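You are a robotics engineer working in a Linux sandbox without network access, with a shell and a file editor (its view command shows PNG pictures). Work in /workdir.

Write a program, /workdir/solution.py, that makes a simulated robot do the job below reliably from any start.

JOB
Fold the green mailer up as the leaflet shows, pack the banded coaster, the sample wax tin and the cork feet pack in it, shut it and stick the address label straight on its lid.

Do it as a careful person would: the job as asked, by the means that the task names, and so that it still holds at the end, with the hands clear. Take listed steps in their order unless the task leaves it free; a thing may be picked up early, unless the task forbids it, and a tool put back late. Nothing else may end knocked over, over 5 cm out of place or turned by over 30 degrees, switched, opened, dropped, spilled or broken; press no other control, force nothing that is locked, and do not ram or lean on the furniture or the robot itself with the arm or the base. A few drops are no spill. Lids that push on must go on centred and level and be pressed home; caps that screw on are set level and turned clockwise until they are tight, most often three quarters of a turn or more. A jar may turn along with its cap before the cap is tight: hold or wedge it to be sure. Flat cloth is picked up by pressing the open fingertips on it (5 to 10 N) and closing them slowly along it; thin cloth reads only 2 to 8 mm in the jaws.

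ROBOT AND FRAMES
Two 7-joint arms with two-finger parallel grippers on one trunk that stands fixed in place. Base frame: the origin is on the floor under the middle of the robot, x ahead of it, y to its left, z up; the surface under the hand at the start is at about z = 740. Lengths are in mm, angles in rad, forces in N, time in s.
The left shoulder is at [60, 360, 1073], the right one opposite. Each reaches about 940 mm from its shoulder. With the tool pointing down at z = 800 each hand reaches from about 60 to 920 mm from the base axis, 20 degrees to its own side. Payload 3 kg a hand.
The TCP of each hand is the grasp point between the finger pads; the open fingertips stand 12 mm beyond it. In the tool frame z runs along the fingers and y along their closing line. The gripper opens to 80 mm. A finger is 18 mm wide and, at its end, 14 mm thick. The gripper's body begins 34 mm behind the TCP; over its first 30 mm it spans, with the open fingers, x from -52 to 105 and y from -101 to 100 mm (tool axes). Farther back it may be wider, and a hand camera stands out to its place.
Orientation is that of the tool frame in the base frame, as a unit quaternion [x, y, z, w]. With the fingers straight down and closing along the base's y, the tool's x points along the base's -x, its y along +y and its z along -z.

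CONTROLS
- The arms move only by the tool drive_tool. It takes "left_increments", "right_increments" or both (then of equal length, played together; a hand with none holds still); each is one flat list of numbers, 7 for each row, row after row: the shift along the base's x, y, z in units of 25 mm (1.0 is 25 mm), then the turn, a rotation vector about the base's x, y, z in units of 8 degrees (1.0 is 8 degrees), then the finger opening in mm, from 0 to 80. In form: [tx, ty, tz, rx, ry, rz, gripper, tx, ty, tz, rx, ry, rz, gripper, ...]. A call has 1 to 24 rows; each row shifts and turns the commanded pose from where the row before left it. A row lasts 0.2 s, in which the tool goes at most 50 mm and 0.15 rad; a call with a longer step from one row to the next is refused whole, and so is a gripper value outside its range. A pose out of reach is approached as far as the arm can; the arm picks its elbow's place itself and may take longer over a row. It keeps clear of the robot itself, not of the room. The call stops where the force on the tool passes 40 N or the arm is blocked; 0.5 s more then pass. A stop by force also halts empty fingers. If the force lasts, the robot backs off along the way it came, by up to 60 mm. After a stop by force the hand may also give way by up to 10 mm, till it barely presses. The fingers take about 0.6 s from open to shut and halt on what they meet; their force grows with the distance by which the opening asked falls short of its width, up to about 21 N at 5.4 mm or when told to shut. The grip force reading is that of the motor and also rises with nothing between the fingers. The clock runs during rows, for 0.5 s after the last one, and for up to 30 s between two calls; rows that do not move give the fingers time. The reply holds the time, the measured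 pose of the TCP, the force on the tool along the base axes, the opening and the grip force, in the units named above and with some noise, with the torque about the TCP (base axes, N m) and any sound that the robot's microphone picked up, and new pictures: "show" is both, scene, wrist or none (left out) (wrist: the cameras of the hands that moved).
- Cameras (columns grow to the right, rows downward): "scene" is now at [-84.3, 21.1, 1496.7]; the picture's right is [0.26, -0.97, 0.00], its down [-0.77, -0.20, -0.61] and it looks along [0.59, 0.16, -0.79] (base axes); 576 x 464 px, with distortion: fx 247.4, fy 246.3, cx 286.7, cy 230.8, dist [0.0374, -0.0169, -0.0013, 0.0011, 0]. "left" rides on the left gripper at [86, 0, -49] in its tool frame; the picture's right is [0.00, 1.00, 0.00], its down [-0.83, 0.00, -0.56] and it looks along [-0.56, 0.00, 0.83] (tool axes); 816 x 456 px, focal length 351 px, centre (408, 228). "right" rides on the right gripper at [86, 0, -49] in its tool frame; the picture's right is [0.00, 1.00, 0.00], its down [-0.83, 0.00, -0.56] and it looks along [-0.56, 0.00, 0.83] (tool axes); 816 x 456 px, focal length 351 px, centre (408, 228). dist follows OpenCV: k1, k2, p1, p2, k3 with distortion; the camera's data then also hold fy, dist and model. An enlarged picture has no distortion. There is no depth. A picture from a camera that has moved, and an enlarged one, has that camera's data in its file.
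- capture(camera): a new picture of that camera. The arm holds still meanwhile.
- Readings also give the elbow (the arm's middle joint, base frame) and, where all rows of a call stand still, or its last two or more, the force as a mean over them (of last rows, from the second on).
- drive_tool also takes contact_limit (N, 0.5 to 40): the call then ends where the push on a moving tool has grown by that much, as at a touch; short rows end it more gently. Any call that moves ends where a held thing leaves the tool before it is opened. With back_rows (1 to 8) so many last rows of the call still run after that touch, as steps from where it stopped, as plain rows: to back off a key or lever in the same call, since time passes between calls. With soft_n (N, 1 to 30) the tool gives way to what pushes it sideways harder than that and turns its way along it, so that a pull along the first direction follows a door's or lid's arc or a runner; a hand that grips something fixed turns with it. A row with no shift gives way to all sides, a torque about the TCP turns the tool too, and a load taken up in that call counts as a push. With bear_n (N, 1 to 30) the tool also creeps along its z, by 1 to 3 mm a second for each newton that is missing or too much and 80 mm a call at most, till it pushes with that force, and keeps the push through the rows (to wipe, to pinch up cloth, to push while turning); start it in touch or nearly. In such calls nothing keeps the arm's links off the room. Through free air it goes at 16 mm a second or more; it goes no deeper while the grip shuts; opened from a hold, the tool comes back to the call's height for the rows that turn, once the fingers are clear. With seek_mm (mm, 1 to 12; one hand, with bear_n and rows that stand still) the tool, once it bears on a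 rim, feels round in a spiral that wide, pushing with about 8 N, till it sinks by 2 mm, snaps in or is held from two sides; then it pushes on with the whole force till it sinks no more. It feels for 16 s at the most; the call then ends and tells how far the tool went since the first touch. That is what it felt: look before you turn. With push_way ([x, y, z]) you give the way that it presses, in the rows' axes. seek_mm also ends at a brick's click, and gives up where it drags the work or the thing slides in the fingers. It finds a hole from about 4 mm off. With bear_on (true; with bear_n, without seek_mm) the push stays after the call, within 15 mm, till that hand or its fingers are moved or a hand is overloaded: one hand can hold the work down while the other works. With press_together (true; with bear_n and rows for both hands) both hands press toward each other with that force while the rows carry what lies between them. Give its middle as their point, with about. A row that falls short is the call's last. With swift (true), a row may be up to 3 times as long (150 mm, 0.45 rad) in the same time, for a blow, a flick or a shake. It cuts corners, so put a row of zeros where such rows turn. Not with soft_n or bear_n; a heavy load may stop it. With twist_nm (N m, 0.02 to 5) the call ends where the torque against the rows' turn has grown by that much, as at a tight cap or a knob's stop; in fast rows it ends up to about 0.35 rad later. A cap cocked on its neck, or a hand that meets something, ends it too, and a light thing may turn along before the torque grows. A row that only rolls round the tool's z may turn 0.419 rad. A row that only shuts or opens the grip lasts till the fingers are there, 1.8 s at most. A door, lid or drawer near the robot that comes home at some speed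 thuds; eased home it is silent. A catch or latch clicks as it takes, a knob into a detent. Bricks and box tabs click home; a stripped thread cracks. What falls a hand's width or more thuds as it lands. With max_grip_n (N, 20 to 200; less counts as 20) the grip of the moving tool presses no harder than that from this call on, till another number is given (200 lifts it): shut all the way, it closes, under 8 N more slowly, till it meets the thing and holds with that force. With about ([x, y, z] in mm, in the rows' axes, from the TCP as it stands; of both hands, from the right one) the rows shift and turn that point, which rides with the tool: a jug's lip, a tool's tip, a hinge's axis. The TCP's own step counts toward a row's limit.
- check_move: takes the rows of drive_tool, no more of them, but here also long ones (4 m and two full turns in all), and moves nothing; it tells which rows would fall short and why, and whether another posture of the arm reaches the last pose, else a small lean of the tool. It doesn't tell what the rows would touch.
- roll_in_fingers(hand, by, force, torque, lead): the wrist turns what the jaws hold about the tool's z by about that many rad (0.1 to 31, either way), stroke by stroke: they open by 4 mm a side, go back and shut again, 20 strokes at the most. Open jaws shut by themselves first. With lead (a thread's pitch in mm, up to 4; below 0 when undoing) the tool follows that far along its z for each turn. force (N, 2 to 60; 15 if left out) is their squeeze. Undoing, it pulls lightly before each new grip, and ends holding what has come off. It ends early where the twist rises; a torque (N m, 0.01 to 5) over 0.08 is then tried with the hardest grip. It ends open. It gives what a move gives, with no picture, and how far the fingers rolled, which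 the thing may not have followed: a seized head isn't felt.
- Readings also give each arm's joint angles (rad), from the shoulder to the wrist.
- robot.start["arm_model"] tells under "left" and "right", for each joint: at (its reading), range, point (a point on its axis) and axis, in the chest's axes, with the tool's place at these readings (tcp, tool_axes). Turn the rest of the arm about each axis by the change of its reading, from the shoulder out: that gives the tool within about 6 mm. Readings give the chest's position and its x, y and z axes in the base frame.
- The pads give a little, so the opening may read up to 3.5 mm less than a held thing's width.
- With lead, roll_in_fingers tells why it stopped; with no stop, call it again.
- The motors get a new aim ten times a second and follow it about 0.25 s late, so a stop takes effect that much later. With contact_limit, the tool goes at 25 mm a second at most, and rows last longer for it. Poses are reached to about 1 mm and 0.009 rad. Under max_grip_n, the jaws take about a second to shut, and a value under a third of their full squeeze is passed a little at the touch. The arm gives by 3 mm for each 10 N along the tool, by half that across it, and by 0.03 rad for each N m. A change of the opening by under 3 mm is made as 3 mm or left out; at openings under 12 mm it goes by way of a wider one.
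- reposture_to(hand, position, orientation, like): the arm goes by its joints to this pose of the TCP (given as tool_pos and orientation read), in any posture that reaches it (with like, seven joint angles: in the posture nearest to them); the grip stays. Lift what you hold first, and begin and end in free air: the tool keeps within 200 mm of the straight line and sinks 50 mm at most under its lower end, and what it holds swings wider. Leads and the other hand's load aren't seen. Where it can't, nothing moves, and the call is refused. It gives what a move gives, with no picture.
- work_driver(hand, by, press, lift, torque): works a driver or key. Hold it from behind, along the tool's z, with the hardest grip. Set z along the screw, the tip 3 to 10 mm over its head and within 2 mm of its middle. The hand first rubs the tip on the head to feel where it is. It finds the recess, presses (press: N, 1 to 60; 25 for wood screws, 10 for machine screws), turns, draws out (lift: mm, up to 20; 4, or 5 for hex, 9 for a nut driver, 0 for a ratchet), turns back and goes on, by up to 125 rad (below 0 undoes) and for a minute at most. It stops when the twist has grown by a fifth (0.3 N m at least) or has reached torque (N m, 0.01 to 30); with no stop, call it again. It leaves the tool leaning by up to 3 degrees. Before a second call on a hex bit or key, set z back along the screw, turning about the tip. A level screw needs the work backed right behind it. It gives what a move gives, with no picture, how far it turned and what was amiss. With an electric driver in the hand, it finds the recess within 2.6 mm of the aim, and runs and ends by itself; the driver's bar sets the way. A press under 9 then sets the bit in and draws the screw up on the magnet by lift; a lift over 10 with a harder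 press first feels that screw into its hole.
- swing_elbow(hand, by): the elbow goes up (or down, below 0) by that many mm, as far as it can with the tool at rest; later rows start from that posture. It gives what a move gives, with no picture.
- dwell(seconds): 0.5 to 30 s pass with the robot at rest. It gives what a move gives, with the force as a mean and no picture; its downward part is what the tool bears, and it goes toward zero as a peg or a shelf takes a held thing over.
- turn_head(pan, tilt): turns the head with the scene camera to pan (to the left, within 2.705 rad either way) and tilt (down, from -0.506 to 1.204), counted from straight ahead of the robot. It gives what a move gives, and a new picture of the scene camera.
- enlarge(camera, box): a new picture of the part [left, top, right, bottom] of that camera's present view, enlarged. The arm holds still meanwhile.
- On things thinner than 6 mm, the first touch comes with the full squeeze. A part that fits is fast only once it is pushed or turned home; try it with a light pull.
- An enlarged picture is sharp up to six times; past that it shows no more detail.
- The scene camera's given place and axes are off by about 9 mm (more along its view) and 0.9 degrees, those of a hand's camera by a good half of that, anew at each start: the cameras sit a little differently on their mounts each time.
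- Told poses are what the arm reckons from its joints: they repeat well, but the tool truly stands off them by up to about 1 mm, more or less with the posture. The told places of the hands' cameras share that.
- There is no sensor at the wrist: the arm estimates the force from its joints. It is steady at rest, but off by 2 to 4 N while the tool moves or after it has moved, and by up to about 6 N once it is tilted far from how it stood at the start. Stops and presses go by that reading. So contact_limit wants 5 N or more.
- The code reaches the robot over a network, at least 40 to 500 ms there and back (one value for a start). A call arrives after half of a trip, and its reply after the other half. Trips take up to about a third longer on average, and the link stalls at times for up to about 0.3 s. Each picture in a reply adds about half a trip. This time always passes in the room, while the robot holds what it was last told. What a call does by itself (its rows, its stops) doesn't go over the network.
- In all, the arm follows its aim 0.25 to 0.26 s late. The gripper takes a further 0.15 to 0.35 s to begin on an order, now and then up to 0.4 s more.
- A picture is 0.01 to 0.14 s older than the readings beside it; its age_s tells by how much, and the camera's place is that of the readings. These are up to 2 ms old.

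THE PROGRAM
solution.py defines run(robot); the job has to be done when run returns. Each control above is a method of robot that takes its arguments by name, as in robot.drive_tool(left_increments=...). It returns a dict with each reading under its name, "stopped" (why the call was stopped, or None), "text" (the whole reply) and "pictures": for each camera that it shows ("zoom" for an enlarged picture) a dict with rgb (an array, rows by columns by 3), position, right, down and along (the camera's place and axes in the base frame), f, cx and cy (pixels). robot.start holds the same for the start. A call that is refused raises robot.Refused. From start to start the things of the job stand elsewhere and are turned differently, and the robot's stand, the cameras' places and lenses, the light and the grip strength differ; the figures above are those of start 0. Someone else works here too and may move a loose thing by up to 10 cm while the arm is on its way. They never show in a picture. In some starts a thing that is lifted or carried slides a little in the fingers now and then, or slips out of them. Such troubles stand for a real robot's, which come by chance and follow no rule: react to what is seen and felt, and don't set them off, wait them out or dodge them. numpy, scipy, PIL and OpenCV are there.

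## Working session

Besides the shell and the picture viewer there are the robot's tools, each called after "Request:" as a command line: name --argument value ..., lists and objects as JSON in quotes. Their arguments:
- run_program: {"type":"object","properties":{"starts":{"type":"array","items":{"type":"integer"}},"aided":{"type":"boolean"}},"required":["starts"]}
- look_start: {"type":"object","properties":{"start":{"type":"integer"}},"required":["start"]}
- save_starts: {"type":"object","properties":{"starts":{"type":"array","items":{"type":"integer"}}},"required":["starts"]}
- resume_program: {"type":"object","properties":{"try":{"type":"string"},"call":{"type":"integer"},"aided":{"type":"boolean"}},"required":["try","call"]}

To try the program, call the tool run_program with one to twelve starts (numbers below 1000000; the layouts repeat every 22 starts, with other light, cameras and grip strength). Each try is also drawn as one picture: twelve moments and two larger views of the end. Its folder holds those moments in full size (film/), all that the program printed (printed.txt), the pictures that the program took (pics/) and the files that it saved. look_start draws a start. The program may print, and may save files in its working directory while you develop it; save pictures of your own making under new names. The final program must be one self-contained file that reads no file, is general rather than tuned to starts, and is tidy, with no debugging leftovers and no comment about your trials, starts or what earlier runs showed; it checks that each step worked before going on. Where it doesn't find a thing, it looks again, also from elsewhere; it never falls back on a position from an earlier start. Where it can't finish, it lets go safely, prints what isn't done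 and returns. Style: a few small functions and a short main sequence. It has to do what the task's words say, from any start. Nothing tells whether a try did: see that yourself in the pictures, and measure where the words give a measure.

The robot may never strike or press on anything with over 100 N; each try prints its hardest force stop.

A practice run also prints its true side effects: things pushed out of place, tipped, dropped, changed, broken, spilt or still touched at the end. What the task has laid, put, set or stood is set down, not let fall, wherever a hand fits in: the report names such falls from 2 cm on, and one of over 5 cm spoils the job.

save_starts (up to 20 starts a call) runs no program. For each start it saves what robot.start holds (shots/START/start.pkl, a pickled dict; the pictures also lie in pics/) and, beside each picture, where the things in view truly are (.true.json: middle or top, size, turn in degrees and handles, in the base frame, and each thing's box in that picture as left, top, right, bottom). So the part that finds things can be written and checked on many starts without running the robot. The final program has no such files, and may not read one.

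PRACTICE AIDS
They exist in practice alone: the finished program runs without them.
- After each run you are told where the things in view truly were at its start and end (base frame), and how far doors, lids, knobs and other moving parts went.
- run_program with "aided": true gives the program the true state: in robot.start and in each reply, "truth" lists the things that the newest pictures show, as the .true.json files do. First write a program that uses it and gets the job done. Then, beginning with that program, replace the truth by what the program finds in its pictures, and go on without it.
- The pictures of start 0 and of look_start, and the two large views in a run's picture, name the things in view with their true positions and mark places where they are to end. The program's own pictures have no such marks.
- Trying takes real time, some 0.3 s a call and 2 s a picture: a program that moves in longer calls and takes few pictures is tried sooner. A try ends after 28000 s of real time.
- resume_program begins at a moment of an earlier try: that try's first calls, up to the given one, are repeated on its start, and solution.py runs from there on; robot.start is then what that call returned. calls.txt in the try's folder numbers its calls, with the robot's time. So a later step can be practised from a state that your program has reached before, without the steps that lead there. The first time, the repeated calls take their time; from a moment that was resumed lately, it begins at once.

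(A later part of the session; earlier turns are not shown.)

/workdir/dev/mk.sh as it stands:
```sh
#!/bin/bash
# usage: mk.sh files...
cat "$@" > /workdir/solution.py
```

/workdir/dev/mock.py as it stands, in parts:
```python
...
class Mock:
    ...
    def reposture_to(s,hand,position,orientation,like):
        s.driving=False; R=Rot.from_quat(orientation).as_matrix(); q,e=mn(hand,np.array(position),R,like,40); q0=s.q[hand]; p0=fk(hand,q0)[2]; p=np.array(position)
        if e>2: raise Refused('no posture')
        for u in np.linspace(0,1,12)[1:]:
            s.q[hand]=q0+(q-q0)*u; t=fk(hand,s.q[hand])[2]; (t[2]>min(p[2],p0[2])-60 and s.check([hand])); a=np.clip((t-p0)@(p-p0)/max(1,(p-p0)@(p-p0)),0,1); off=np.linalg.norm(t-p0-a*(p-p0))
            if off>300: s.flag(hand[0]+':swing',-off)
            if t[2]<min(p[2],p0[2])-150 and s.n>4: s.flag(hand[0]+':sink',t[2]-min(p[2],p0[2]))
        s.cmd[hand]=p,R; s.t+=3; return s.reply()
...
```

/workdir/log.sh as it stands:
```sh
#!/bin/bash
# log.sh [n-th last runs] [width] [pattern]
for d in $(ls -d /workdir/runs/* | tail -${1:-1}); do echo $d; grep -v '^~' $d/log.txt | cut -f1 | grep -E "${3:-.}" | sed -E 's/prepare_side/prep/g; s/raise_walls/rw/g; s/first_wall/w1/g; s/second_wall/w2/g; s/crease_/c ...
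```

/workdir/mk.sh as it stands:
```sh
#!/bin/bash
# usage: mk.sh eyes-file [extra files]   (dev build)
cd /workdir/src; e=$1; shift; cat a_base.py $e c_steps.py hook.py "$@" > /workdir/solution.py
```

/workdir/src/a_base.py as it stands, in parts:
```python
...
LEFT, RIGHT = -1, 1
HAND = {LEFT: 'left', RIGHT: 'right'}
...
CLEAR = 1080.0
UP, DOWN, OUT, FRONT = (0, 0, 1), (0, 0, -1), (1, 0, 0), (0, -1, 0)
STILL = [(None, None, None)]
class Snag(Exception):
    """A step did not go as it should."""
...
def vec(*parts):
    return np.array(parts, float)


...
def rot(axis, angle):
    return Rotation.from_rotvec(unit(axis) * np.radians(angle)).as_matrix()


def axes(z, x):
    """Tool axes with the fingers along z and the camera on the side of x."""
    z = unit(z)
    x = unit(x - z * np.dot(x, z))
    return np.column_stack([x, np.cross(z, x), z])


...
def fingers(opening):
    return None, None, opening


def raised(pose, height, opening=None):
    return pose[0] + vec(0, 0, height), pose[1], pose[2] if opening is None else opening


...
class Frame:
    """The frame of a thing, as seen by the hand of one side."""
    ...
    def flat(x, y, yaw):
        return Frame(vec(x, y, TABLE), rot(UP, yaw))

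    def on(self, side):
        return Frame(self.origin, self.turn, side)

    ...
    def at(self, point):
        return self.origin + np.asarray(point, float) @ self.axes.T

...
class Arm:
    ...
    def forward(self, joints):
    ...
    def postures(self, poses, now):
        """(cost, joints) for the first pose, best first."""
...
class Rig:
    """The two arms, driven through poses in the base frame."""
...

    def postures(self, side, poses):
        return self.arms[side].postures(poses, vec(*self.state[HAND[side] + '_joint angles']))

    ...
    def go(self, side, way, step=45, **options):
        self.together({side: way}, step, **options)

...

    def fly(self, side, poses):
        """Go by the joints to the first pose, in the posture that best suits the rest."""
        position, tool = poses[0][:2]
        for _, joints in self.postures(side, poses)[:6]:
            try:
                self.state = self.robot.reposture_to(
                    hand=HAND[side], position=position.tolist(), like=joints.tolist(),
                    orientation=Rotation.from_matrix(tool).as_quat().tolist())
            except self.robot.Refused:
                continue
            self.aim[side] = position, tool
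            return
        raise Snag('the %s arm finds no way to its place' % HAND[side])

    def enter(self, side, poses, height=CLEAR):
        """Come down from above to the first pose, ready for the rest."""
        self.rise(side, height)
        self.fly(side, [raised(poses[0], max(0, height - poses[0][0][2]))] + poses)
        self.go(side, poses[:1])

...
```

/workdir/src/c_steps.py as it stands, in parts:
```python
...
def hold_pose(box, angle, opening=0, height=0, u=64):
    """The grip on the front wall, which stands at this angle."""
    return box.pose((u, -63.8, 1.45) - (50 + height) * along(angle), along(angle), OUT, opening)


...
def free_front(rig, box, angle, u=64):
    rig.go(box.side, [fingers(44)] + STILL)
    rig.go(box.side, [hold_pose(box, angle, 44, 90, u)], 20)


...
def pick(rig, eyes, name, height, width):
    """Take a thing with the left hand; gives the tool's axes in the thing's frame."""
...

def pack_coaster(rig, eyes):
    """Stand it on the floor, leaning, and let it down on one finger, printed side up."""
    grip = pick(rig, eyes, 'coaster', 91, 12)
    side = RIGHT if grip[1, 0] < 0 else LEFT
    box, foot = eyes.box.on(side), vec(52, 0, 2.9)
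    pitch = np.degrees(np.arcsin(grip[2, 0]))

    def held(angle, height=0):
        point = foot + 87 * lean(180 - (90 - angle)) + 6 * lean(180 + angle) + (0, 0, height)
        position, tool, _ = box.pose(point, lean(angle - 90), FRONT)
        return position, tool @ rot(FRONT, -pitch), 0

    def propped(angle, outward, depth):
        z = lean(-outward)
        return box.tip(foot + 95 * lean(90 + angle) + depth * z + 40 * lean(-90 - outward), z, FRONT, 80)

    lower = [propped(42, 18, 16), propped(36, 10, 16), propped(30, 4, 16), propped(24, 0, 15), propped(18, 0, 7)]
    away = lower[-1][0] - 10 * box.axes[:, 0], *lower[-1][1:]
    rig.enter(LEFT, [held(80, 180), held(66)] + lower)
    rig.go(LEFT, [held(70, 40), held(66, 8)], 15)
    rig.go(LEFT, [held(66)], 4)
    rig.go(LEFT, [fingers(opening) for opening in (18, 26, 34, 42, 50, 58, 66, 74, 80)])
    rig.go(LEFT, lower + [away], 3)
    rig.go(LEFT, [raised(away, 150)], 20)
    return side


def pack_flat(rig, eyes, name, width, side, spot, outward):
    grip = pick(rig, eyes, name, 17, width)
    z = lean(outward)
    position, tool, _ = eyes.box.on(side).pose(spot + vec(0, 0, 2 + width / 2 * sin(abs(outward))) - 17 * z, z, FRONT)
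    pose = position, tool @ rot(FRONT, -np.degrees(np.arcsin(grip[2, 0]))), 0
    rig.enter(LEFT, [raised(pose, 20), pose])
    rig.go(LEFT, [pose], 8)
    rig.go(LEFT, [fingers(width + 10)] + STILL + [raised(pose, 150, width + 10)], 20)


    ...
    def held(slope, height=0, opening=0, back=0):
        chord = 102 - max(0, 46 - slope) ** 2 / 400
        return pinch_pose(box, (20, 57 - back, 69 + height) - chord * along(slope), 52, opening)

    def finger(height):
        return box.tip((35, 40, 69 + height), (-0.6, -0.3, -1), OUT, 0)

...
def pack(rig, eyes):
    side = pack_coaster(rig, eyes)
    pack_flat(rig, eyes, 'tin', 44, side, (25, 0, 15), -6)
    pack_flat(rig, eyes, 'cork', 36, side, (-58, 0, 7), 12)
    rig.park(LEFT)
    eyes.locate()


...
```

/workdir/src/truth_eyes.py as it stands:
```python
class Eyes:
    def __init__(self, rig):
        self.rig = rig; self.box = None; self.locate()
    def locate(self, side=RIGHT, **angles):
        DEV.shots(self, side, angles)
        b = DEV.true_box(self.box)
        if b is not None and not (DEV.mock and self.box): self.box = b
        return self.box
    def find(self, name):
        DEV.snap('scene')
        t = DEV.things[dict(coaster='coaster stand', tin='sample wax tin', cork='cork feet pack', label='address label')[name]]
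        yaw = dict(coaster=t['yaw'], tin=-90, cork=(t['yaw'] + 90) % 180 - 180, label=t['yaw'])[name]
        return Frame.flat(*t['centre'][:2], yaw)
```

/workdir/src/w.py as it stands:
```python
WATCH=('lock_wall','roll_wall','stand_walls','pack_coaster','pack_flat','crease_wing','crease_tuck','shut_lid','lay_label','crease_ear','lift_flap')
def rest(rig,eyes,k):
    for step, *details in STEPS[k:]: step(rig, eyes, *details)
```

```bash
cd /workdir && cat > src/t.py <<'E'
def main(robot):
    rig=Rig(robot); rig.state=dict(rig.state); rig.state['left_joint angles']=[0.468, -1.119, -0.796, 2.534, -0.696, 1.567, -0.241]
    place=Frame.flat(322,318,-80)
    for pitch in (0,12):
      for camera in (-1, 1):
        tool = place.turn @ axes(DOWN, vec(0, camera, 0)) @ rot(FRONT, pitch)
        pose = place.at((0, 0, 91)), tool, 48
        print(pitch,camera,[(round(c,1),q.round(2).tolist()) for c,q in rig.postures(LEFT,[raised(pose,200),pose])[:2]])
E
./mk.sh truth_eyes.py t.py; python3 dev/mock.py 1 >/dev/null; cat /tmp/mock1/log.txt
```

```text
0 -1 [(np.float64(51.4), [1.23, -1.5, -0.9, 2.85, -0.91, 1.68, 1.18]), (np.float64(53.7), [-1.91, 1.5, 2.24, 2.85, -0.91, 1.68, 1.18])]
0 1 [(np.float64(51.4), [1.23, -1.5, -0.9, 2.85, -0.91, 1.68, -1.96]), (np.float64(51.4), [1.23, -1.5, -0.9, 2.85, -0.91, 1.68, -1.96])]
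12 -1 []
12 1 [(np.float64(10.3), [1.31, -1.43, -0.99, 2.74, -0.79, 1.74, -1.97]), (np.float64(10.3), [1.31, -1.43, -0.99, 2.74, -0.79, 1.74, -1.97])]
```

```bash
cd /workdir && python3 - <<'E'
p='src/a_base.py'; s=open(p).read()
old=s[s.index("    def fly(self"):s.index("    def enter(self")]
new='''    def reposture(self, side, poses):
        """Go by the joints to the first pose, in the posture that best suits the rest."""
        position, tool = poses[0][:2]
        for _, joints in self.postures(side, poses)[:5]:
            try:
                self.state = self.robot.reposture_to(
                    hand=HAND[side], position=position.tolist(), like=joints.tolist(),
                    orientation=Rotation.from_matrix(tool).as_quat().tolist())
            except self.robot.Refused:
                continue
            self.aim[side] = position, tool
            return True
        return False

    def fly(self, side, poses):
        """The same; where the robot finds no way, roll the wrist and go straight there first."""
        if self.reposture(side, poses):
            return
        if not self.postures(side, poses):
            raise Snag('the %s arm cannot reach its place' % HAND[side])
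        arm, joints = self.arms[side], self.joints(side)
        roll = (self.postures(side, poses)[0][1] - joints) * (0, 0, 0, 0, 0, 0, 1)
        self.go(side, [(None, arm.forward(joints + share * roll)[3], None) for share in (0.5, 1)]
                + [(*poses[0][:2], None)], 30)
        self.reposture(side, poses)

'''
s=s.replace(old,new)
s=s.replace("""    def postures(self, side, poses):
        return self.arms[side].postures(poses, vec(*self.state[HAND[side] + '_joint angles']))""","""    def joints(self, side):
        return vec(*self.state[HAND[side] + '_joint angles'])

    def postures(self, side, poses):
        return self.arms[side].postures(poses, self.joints(side))""")
open(p,'w').write(s)
p='src/c_steps.py'; s=open(p).read()
s=s.replace('''    """Stand it on the floor, leaning, and let it down on one finger, printed side up."""
    grip = pick(rig, eyes, 'coaster', 91, 12)
    side = RIGHT if grip[1, 0] < 0 else LEFT
    box, foot = eyes.box.on(side), vec(52, 0, 2.9)
''','''    """Stand it on the floor, leaning, and let it down on one finger."""
    grip = pick(rig, eyes, 'coaster', 91, 12)
    box, foot = eyes.box, vec(52, 0, 2.9)
''')
s=s.replace("    rig.enter(LEFT, [held(80, 180), held(66)] + lower)","    rig.enter(LEFT, [held(80, 180), held(66)] + lower, CLEAR + 60)")
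s=s.replace("""    rig.go(LEFT, [raised(away, 150)], 20)
    return side
""","""    rig.go(LEFT, [raised(away, 150)], 20)
""")
s=s.replace("def pack_flat(rig, eyes, name, width, side, spot, outward):","def pack_flat(rig, eyes, name, width, spot, outward):").replace("eyes.box.on(side).pose(spot","eyes.box.pose(spot")
s=s.replace("    side = pack_coaster(rig, eyes)","    pack_coaster(rig, eyes)").replace("44, side, (25","44, (25").replace("36, side, (-58","36, (-58")
s=s.replace("""    rig.go(box.side, [fingers(44)] + STILL)
    rig.go(box.side, [hold_pose(box, angle, 44, 90, u)], 20)""","""    rig.go(box.side, [fingers(opening) for opening in (7, 12, 18, 26, 36)])
    rig.go(box.side, [hold_pose(box, angle, 36, 90, u)], 20)""")
open(p,'w').write(s)
E
cat > src/t.py <<'E'
def main(robot):
    rig=Rig(robot)
    rest(rig,Eyes(rig),5)
E
./mk.sh truth_eyes.py w.py t.py; python3 -c "
import ast;ast.parse(open('solution.py').read())"; sed -n '260,264p' runs/106_start1/calls.txt
```

```text
260 374.4 s reposture_to
261 376.0 s drive_tool
262 379.7 s reposture_to
263 379.8 s capture
264 379.9 s enlarge
```

Request:
resume_program --try "106_start1" --call 262 --aided true

```text
start 1: the program ran to its end; ended at 500 s after 101 calls; force stops 0; side effects: pk box front is still touched; pk box lid is still touched; pk box left dust is still touched; picture: runs/107_start1/film.png
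truly, at the start (base frame, mm): green mailer middle [410.0, 85.0, 741.0], turned -99.0 degrees; banded coaster middle [322.0, 318.0, 791.0], turned -90.0 degrees; green mailer inside top [414.0, 84.0, 743.0], turned -99.0 degrees; sample wax tin middle [341.0, 425.0, 748.0], turned -175.0 degrees; cork feet pack middle [503.0, 432.0, 748.0], turned 126.0 degrees; address label middle [426.0, -325.0, 815.0], turned -77.0 degrees; green mailer left inner wall middle [443.0, 292.0, 741.0], turned to 0.0 degrees (shut 90.0, open 0.0); green mailer left wall top middle [437.0, 257.0, 741.0], turned to 0.0 degrees (shut 90.0, open 0.0); coaster stand middle [322.0, 318.0, 748.0], turned -80.0 degrees; green mailer tuck flap middle [693.0, 40.0, 741.0], turned to -0.0 degrees (shut 90.0, open 0.0); green mailer right lid wing middle [584.0, -61.0, 741.0], turned to 0.0 degrees (shut 90.0, open 0.0); green mailer left outer wall middle [432.0, 220.0, 741.0], turned to 0.0 degrees (shut 90.0, open 0.0); green mailer lid middle [601.0, 55.0, 741.0], turned to -0.0 degrees (shut 90.0, open 0.0); green mailer left front ear middle [335.0, 227.0, 741.0], turned to -0.0 degrees (shut 90.0, open 0.0); green mailer left back ear middle [525.0, 197.0, 741.0], turned to 0.0 degrees (shut 90.0, open 0.0); mailer leaflet middle [650.0, -335.0, 873.0], turned -94.0 degrees
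truly, at the end (base frame, mm): green mailer middle [456.0, 142.0, 742.0], turned -94.0 degrees; banded coaster middle [454.0, 107.0, 749.0], turned -94.0 degrees; sample wax tin middle [455.0, 116.0, 763.0], turned 1.0 degrees; cork feet pack middle [460.0, 199.0, 751.0], turned 176.0 degrees; address label middle [426.0, -325.0, 815.0], turned -77.0 degrees; green mailer left lid wing middle [512.0, 207.0, 872.0], turned to 159.7 degrees (shut 90.0, open 0.0); green mailer right front ear middle [415.0, 45.0, 774.0], turned to 89.6 degrees (shut 90.0, open 0.0); green mailer right wall top middle [450.0, 42.0, 809.0], turned to 89.0 degrees (shut 90.0, open 0.0); green mailer right outer wall middle [450.0, 39.0, 775.0], turned to 89.6 degrees (shut 90.0, open 0.0); green mailer front wall middle [393.0, 146.0, 775.0], turned to 90.3 degrees (shut 90.0, open 0.0); green mailer left wall top middle [463.0, 242.0, 809.0], turned to 90.7 degrees (shut 90.0, open 0.0); green mailer lid middle [517.0, 138.0, 871.0], turned to 1.0 degrees (shut 90.0, open 0.0); green mailer left back ear middle [497.0, 240.0, 774.0], turned to 89.6 degrees (shut 90.0, open 0.0); green mailer left inner wall middle [462.0, 238.0, 776.0], turned to 88.7 degrees (shut 90.0, open 0.0); green mailer left outer wall middle [463.0, 246.0, 776.0], turned to 89.6 degrees (shut 90.0, open 0.0); green mailer tuck flap middle [513.0, 138.0, 963.0], turned to 0.2 degrees (shut 90.0, open 0.0)
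truly, parts that move: green mailer left inner wall turns from 90 (shut) to 0 (open) degrees: 0 at the start, 0 to 108 on the way, 88.7 at the end; green mailer left wall top turns from 90 (shut) to 0 (open) degrees: 0 at the start, 0 to 98.5 on the way, 90.7 at the end; green mailer tuck flap turns from 90 (shut) to 0 (open) degrees: -0 at the start, -0 to 0.3 on the way, 0.2 at the end; green mailer right lid wing turns from 90 (shut) to 0 (open) degrees: 0 at the start, -3.4 to 0.3 on the way, -1.3 at the end; green mailer left outer wall turns from 90 (shut) to 0 (open) degrees: 0 at the start, 0 to 90.3 on the way, 89.6 at the end; green mailer lid turns from 90 (shut) to 0 (open) degrees: -0 at the start, -2.9 to 1 on the way, 1 at the end; green mailer left front ear turns from 90 (shut) to 0 (open) degrees: -0 at the start, -0 to 89.9 on the way, 89.6 at the end; green mailer left back ear turns from 90 (shut) to 0 (open) degrees: 0 at the start, 0 to 91.7 on the way, 89.6 at the end
```

```bash
cd /workdir; ./log.sh 1 250 | sed -E 's/ [LR](OW|IW|WT|FE|BE)=(8[5-9]|9[0-2])//g' | cut -c1-150
```

```text
/workdir/runs/107_start1
@0  |  | [456, 78, 741] -101.0 0 L [1 1 0] 26.4 R [1 0 2] 44.0
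#5 rest/pack:1 | BW=89 FW=89 | [456, 78, 741] -101.0 0 L [ 0 -1  0] 48.4 R [0 0 3] 44.0 
#7 rest/pack:1 | BW=89 FW=89 | [456, 78, 741] -101.0 0 L [0 0 0] 48.4 R [0 0 2] 44.0 
#9 rest/pack:1 | BW=89 FW=89 | [456, 78, 741] -101.0 0 L [0 0 0] 11.6 R [0 0 2] 44.0 
#11 rest/pack:1 | BW=89 FW=89 | [456, 78, 741] -101.0 0 L [ 1  0 -1] 11.6 R [0 1 2] 44.0 
#13 rest/pack:1 | BW=89 FW=89 | [456, 78, 741] -101.0 0 L [ 0  0 -1] 11.6 R [1 0 3] 44.0 
#15 rest/pack:1 | BW=89 FW=89 | [456, 78, 741] -101.0 0 L [ 0  0 -1] 11.6 R [1 1 2] 44.0 
#18 rest/pack:1 | BW=89 FW=89 | [456, 78, 741] -101.0 0 L [-1 -1 -1] 11.6 R [ 1 -1  1] 44.0 
#20 rest/pack:1 | BW=89 FW=89 | [456, 78, 741] -101.0 0 L [-1 -1 -1] 11.6 R [0 0 1] 44.0 
#22 rest/pack:1 | BW=89 FW=89 | [456, 78, 741] -101.0 0 L [-1 -1 -1] 11.6 R [-1  1  1] 44.0 
#24 rest/pack:1 | BW=89 FW=89 | [456, 78, 741] -101.0 0 L [-1 -1  0] 79.7 R [-1  1  1] 44.0 
#26 rest/pack:1 | BW=89 FW=89 | [456, 78, 741] -101.0 0 L [ 0  0 -1] 79.7 R [1 0 1] 44.0 
#28 rest/pack:1 | BW=89 FW=89 | [456, 78, 741] -101.0 0 L [-1 -1  0] 79.7 R [0 1 2] 44.0 
#31 rest/pack:2 | BW=89 FW=89 | [456, 78, 741] -101.0 0 L [0 0 0] 79.7 R [0 0 3] 44.0 
#34 rest/pack:2 | BW=89 FW=89 | [456, 78, 741] -101.0 0 L [-1  1  0] 79.7 R [0 0 4] 44.0 
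#36 rest/pack:2 | BW=89 FW=89 | [456, 78, 741] -101.0 0 L [ 0 -1  0] 79.7 R [-2 -1  2] 44.0 
#38 rest/pack:2 | BW=89 FW=89 | [456, 78, 741] -101.0 0 L [ 0 -1 -1] 42.5 R [-2  0  2] 44.0 
#40 rest/pack:2 | BW=89 FW=89 | [456, 78, 741] -101.0 0 L [0 0 0] 42.5 R [-2  0  1] 44.0 
#42 rest/pack:2 | BW=89 FW=89 | [456, 78, 741] -101.0 0 L [0 0 1] 42.5 R [0 0 1] 44.0 
#44 rest/pack:2 | BW=89 FW=89 | [456, 78, 741] -101.0 0 L [-1  0 -1] 42.5 R [0 0 1] 44.0 
#47 rest/pack:2 | BW=89 FW=89 | [456, 78, 741] -101.0 0 L [ 0 -1 -1] 42.5 R [1 1 2] 44.0 
#49 rest/pack:2 | BW=89 FW=89 | [456, 78, 741] -101.0 0 L [ 0 -1 -1] 42.5 R [0 1 2] 44.0 
#51 rest/pack:2 | BW=89 FW=89 | [456, 78, 741] -101.0 0 L [ 1 -1 -1] 53.5 R [0 0 2] 44.0 
#54 rest/pack:3 | BW=89 FW=89 | [456, 78, 741] -101.0 0 L [ 0  1 -1] 53.5 R [0 0 2] 44.0 
#57 rest/pack:3 | BW=89 FW=89 | [456, 78, 741] -101.0 0 L [0 0 0] 71.5 R [0 0 1] 44.0 
#59 rest/pack:3 | BW=89 FW=89 | [456, 78, 741] -101.0 0 L [ 0 -1  0] 71.5 R [2 0 0] 44.0 
#61 rest/pack:3 | BW=89 FW=89 | [456, 78, 741] -101.0 0 L [0 0 0] 34.2 R [1 0 0] 44.0 
#63 rest/pack:3 | BW=89 FW=89 | [456, 78, 741] -101.0 0 L [-1  0  0] 34.2 R [1 0 0] 44.0 
#65 rest/pack:3 | BW=89 FW=89 | [456, 78, 741] -101.0 0 L [-1  1  0] 34.2 R [ 0 -1  2] 44.0 
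#67 rest/pack:3 | BW=89 FW=89 | [456, 78, 741] -101.0 0 L [-1  0 -1] 34.2 R [0 1 2] 44.0 
#70 rest/pack:3 | BW=89 FW=89 | [456, 78, 741] -101.0 0 L [1 0 0] 34.2 R [0 0 1] 44.0 
#72 rest/pack:3 | BW=89 FW=89 | [456, 78, 741] -101.0 0 L [0 0 0] 34.2 R [-2  0  2] 44.0 
#74 rest/pack:3 | BW=89 FW=89 | [456, 79, 741] -101.0 0 L [0 0 0] 46.2 R [-1  1  0] 44.0 
@77 rest/pack |  | [456, 79, 741] -101.0 0 L [-1  0  1] 46.2 R [-1  1  0] 44.0
@83 rest/c_lid | BW=89 FW=90 | [456, 79, 742] -101.0 0 L [-1  0  0] 46.2 R [-1  1  3] 2.6
@88 rest/c_lid | BW=89 FW=90 | [456, 144, 742] -93.0 0 L [ 0 -2 -1] 46.2 R [0 1 2] 2.6
#93 rest/c_lid:11 | BW=89 FW=90 | [457, 144, 742] -93.0 0 L [-1 -1  1] 20.2 R [1 0 2] 2.6 
#95 rest/c_lid:11 | BW=90 FW=90 LLW=112 | [458, 142, 742] -94.0 0 L [-3 -1  0] 69.8 R [3 1 4] 2.6 
#97 NOTE rest/c_lid:11 ['stopped in row 7 (left hand): the held thing left the tool; the commanded pose is now the measured one']
#97 rest/c_lid:11 | BW=91 FW=90 LLW=160 | [456, 142, 742] -94.0 0 L [-2  0  0] 9.3 R [1 0 3] 2.6 
SNAG a move was stopped: stopped in row 7 (left hand): the held thing left the tool; the commanded pose is now the measured one
| BW=91 FW=90 LLW=160 | [456, 142, 742] -94.0 0 L [-2  0  0] 9.3 R [1 0 3] 2.6
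```

```bash
cd /workdir; ls; cat src/a_base.py
```

```text
dev
log.sh
mk.sh
mock.sh
pics
runs
shots
solution.py
src
start0
"""Fold the green mailer, pack it, shut it and stick the label on.

Lengths are in mm and angles in degrees. The mailer's frame has its origin under the middle of
the base, u to the robot's right, v toward the lid and z up. Most steps are written for the
right hand and are mirrored in u for the left one. A pose is (TCP, tool axes, finger opening).
"""
import cv2
import numpy as np
from scipy.optimize import minimize
from scipy.spatial.transform import Rotation

LEFT, RIGHT = -1, 1
HAND = {LEFT: 'left', RIGHT: 'right'}
TABLE = 740.0
CLEAR = 1080.0
UP, DOWN, OUT, FRONT = (0, 0, 1), (0, 0, -1), (1, 0, 0), (0, -1, 0)
STILL = [(None, None, None)]


class Snag(Exception):
    """A step did not go as it should."""


# ---------------------------------------------------------------- geometry

def vec(*parts):
    return np.array(parts, float)


def unit(v):
    return np.asarray(v, float) / np.linalg.norm(v)


def sin(angle):
    return np.sin(np.radians(angle))


def cos(angle):
    return np.cos(np.radians(angle))


def rot(axis, angle):
    return Rotation.from_rotvec(unit(axis) * np.radians(angle)).as_matrix()


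def axes(z, x):
    """Tool axes with the fingers along z and the camera on the side of x."""
    z = unit(z)
    x = unit(x - z * np.dot(x, z))
    return np.column_stack([x, np.cross(z, x), z])


def along(dip):
    """The direction toward the lid that dips by this angle."""
    return vec(0, cos(dip), -sin(dip))


def lean(angle):
    """The direction of a tool that leans outward from the vertical."""
    return vec(-sin(angle), 0, -cos(angle))


def fingers(opening):
    return None, None, opening


def raised(pose, height, opening=None):
    return pose[0] + vec(0, 0, height), pose[1], pose[2] if opening is None else opening


def between(start, end, step, turn):
    """Poses after start up to end, at most a step and a turn (rad) apart."""
    shift = end[0] - start[0]
    spin = Rotation.from_matrix(end[1] @ start[1].T).as_rotvec()
    count = max(1, int(np.ceil(max(np.linalg.norm(shift) / step, np.linalg.norm(spin) / turn))))
    return [(start[0] + shift * k / count, Rotation.from_rotvec(spin * k / count).as_matrix() @ start[1])
            for k in range(1, count + 1)]


class Frame:
    """The frame of a thing, as seen by the hand of one side."""

    def __init__(self, origin, turn, side=RIGHT):
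        self.origin, self.turn, self.side = origin, turn, side
        self.axes = turn @ np.diag([side, 1, 1])
        self.yaw = np.degrees(np.arctan2(turn[1, 0], turn[0, 0]))

    @staticmethod
    def flat(x, y, yaw):
        return Frame(vec(x, y, TABLE), rot(UP, yaw))

    def on(self, side):
        return Frame(self.origin, self.turn, side)

    def tipped(self, angle, pivot):
        """With this side raised, turned about the line u = pivot on the table."""
        spin, point = rot(-self.side * self.turn[:, 1], angle), self.at((pivot, 0, 0))
        return Frame(point + spin @ (self.origin - point), spin @ self.turn, self.side)

    def at(self, point):
        return self.origin + np.asarray(point, float) @ self.axes.T

    def local(self, point):
        return (point - self.origin) @ self.axes

    def pose(self, point, z, x, opening=None):
        return self.at(point), axes(self.axes @ z, self.axes @ x), opening

    def tip(self, point, z, x, opening=None):
        """The pose that puts the middle between the fingertips at the point."""
        return self.pose(point - 12 * unit(z), z, x, opening)


# ---------------------------------------------------------------- the robot

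class Arm:
    """Kinematics of one arm, to choose the posture in which a step begins."""

    def __init__(self, start, side):
        model, chest = start['arm_model'][HAND[side]], vec(*start['chest position'])
        turn = np.array(start['chest axes']).T
        self.side, self.zero = side, vec(*model['at'])
        self.points = np.array(model['point']) @ turn.T + chest
        self.axes = np.array([unit(turn @ axis) for axis in model['axis']])
        self.low, self.high = (np.array(model['range']) + (0.08, -0.08)).T
        self.tcp = turn @ model['tcp'] + chest
        self.tool = Rotation.from_matrix(turn @ np.array(model['tool_axes']).T).as_matrix()

    def forward(self, joints):
        turn, shift, points, directions = np.eye(3), np.zeros(3), [], []
        spins = Rotation.from_rotvec(self.axes * (joints - self.zero)[:, None]).as_matrix()
        for point, axis, spin in zip(self.points, self.axes, spins):
            points.append(turn @ point + shift)
            directions.append(turn @ axis)
            shift, turn = shift + turn @ (point - spin @ point), turn @ spin
        return np.array(points), np.array(directions), turn @ self.tcp + shift, turn @ self.tool

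    @staticmethod
    def rates(points, directions, tcp):
        return np.vstack([np.cross(directions, tcp - points).T / 300, directions.T])

    def swivel(self, points):
        """How far the elbow is swung outward, and the axis of that swing."""
        axis, elbow = unit(points[5] - points[1]), points[3] - points[1]
        out = unit(np.cross(axis, UP))
        return np.degrees(np.arctan2(self.side * elbow @ out, elbow @ np.cross(out, axis))), axis

    def solve(self, pose, joints, swivel=None, rounds=60):
        """Joints near the given ones for the pose, and by how much they miss it."""
        for _ in range(rounds):
            points, directions, tcp, tool = self.forward(joints)
            error = np.r_[(pose[0] - tcp) / 300, Rotation.from_matrix(pose[1] @ tool.T).as_rotvec()]
            rates = self.rates(points, directions, tcp)
            if swivel is not None:
                now, axis = self.swivel(points)
                error = np.r_[error, 0.1 * np.radians(swivel - now)]
                rates = np.vstack([rates, 0.1 * self.side * np.r_[directions[:3] @ axis, 0, 0, 0, 0]])
            step = rates.T @ np.linalg.solve(rates @ rates.T + 1e-4 * np.eye(len(error)), error)
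            joints = np.clip(joints + step / max(1, abs(step).max() / 0.3), self.low, self.high)
            if abs(step).max() < 1e-3:
                break
        return joints, 300 * np.linalg.norm(error)

    def strain(self, joints, poses):
        """How near the arm comes to its limits on the way through the poses."""
        worst = 0
        for pose in poses[:1] + [p for a, b in zip(poses, poses[1:]) for p in between(a, b, 60, 0.3)]:
            joints, miss = self.solve(pose, joints, rounds=8)
            margin = min((joints - self.low).min(), (self.high - joints).min())
            points, directions, tcp, _ = self.forward(joints)
            swing = abs(self.swivel(points)[0] - 56)
            ease = np.linalg.svd(self.rates(points, directions, tcp), compute_uv=False)[-1]
            worst = max(worst, miss + 80 * max(0, 0.17 - margin) + 40 * max(0, 0.27 - ease)
                        + 0.05 * swing + 0.2 * max(0, swing - 28))
        return worst

    def postures(self, poses, now):
        """(cost, joints) for the first pose, best first."""
        found = []
        for roll in (-2.4, 0.6):
            joints = vec(-0.9, 0.9, 1.7, 2.2, -0.95, 1.3, roll)
            for swivel in (50, 35, 20, 65, 80, 95):
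                joints, miss = self.solve(poses[0], joints, swivel)
                twin = joints * (1, -1, 1, 1, 1, 1, 1) - np.pi * np.sign(joints) * (1, 0, 1, 0, 0, 0, 0)
                for option in (joints, twin):
                    if miss < 3 and (self.low <= option).all() and (option <= self.high).all() \
                            and (option[1] > 0 or now[1] < -0.3):
                        found.append((self.strain(option, poses) + abs(option - now)[:3].max(), option))
        return sorted(found, key=lambda item: item[0])


class Rig:
    """The two arms, driven through poses in the base frame."""

    def __init__(self, robot):
        self.robot, self.state = robot, robot.start
        self.arms = {side: Arm(robot.start, side) for side in HAND}
        self.aim = {side: self.pose(side) for side in HAND}
        self.opening = {side: min(80.0, self.width(side)) for side in HAND}
        self.clicks = 0

    def pose(self, side):
        return (vec(*self.state[HAND[side] + '_tool_pos']),
                Rotation.from_quat(self.state[HAND[side] + '_orientation']).as_matrix())

    def width(self, side):
        return self.state[HAND[side] + '_grip_width']

    def force(self, side):
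        return np.linalg.norm(self.state[HAND[side] + '_contact_force'])

    def joints(self, side):
        return vec(*self.state[HAND[side] + '_joint angles'])

    def postures(self, side, poses):
        return self.arms[side].postures(poses, self.joints(side))

    def cost(self, side, poses):
        found = self.postures(side, poses)
        return found[0][0] if found else np.inf

    def rows(self, side, way, step, turn):
        rows = []
        for position, tool, opening in way:
            now = self.aim[side]
            goal = now[0] if position is None else position, now[1] if tool is None else tool
            if opening is not None:
                self.opening[side] = opening
            poses = between(now, goal, step, turn)
            spin = Rotation.from_matrix(poses[0][1] @ now[1].T).as_rotvec(degrees=True)
            rows += [[*(poses[0][0] - now[0]) / 25, *spin / 8, self.opening[side]]] * len(poses)
            self.aim[side] = goal
        return rows

    def together(self, ways, step=45, turn=0.14, **options):
        """Drive each hand through its poses; None in a pose leaves that part as it is."""
        rows = {side: self.rows(side, way, step, turn) for side, way in ways.items()}
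        count = max(map(len, rows.values()))
        for side in rows:
            rows[side] += [[0] * 6 + [self.opening[side]]] * (count - len(rows[side]))
        for first in range(0, count, 24):
            part = {HAND[side] + '_increments': np.ravel(rows[side][first:first + 24]).astype(float).tolist()
                    for side in rows}
            self.state = self.robot.drive_tool(**part, **options)
            self.clicks += str(self.state.get('heard')).count('click')
            if self.state['stopped']:
                self.aim.update({side: self.pose(side) for side in rows})
                raise Snag('a move was stopped: %s' % self.state['stopped'])
        for side in rows:
            miss = np.linalg.norm(self.pose(side)[0] - self.aim[side][0])
            if miss > 16 or (miss > 3 and self.force(side) < 6):
                self.aim[side] = self.pose(side)

    def go(self, side, way, step=45, **options):
        self.together({side: way}, step, **options)

    def press(self, side, force, way=STILL * 8, step=45, **options):
        """Drive on while the hand bears down with this force."""
        self.go(side, way, step, bear_n=force, push_way=list(DOWN), **options)

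    def wait(self, seconds):
        self.state = self.robot.dwell(seconds=seconds)

    def rise(self, side, height=CLEAR):
        position, tool = self.pose(side)
        if position[2] < height - 5:
            self.aim[side] = position, tool
            self.go(side, [(vec(*position[:2], height), None, None)])

    def reposture(self, side, poses):
        """Go by the joints to the first pose, in the posture that best suits the rest."""
        position, tool = poses[0][:2]
        for _, joints in self.postures(side, poses)[:5]:
            try:
                self.state = self.robot.reposture_to(
                    hand=HAND[side], position=position.tolist(), like=joints.tolist(),
                    orientation=Rotation.from_matrix(tool).as_quat().tolist())
            except self.robot.Refused:
                continue
            self.aim[side] = position, tool
            return True
        return False

    def fly(self, side, poses):
        """The same; where the robot finds no way, roll the wrist and go straight there first."""
        if self.reposture(side, poses):
            return
        if not self.postures(side, poses):
            raise Snag('the %s arm cannot reach its place' % HAND[side])
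        arm, joints = self.arms[side], self.joints(side)
        roll = (self.postures(side, poses)[0][1] - joints) * (0, 0, 0, 0, 0, 0, 1)
        self.go(side, [(None, arm.forward(joints + share * roll)[3], None) for share in (0.5, 1)]
                + [(*poses[0][:2], None)], 30)
        self.reposture(side, poses)

    def enter(self, side, poses, height=CLEAR):
        """Come down from above to the first pose, ready for the rest."""
        self.rise(side, height)
        self.fly(side, [raised(poses[0], max(0, height - poses[0][0][2]))] + poses)
        self.go(side, poses[:1])

    def park(self, side):
        """Out of the scene camera's view and of the other arm's way."""
        self.rise(side)
        self.fly(side, [(vec(330, -560 * side, 1120), axes(DOWN, vec(-1, -0.3 * side, 0)))])
```

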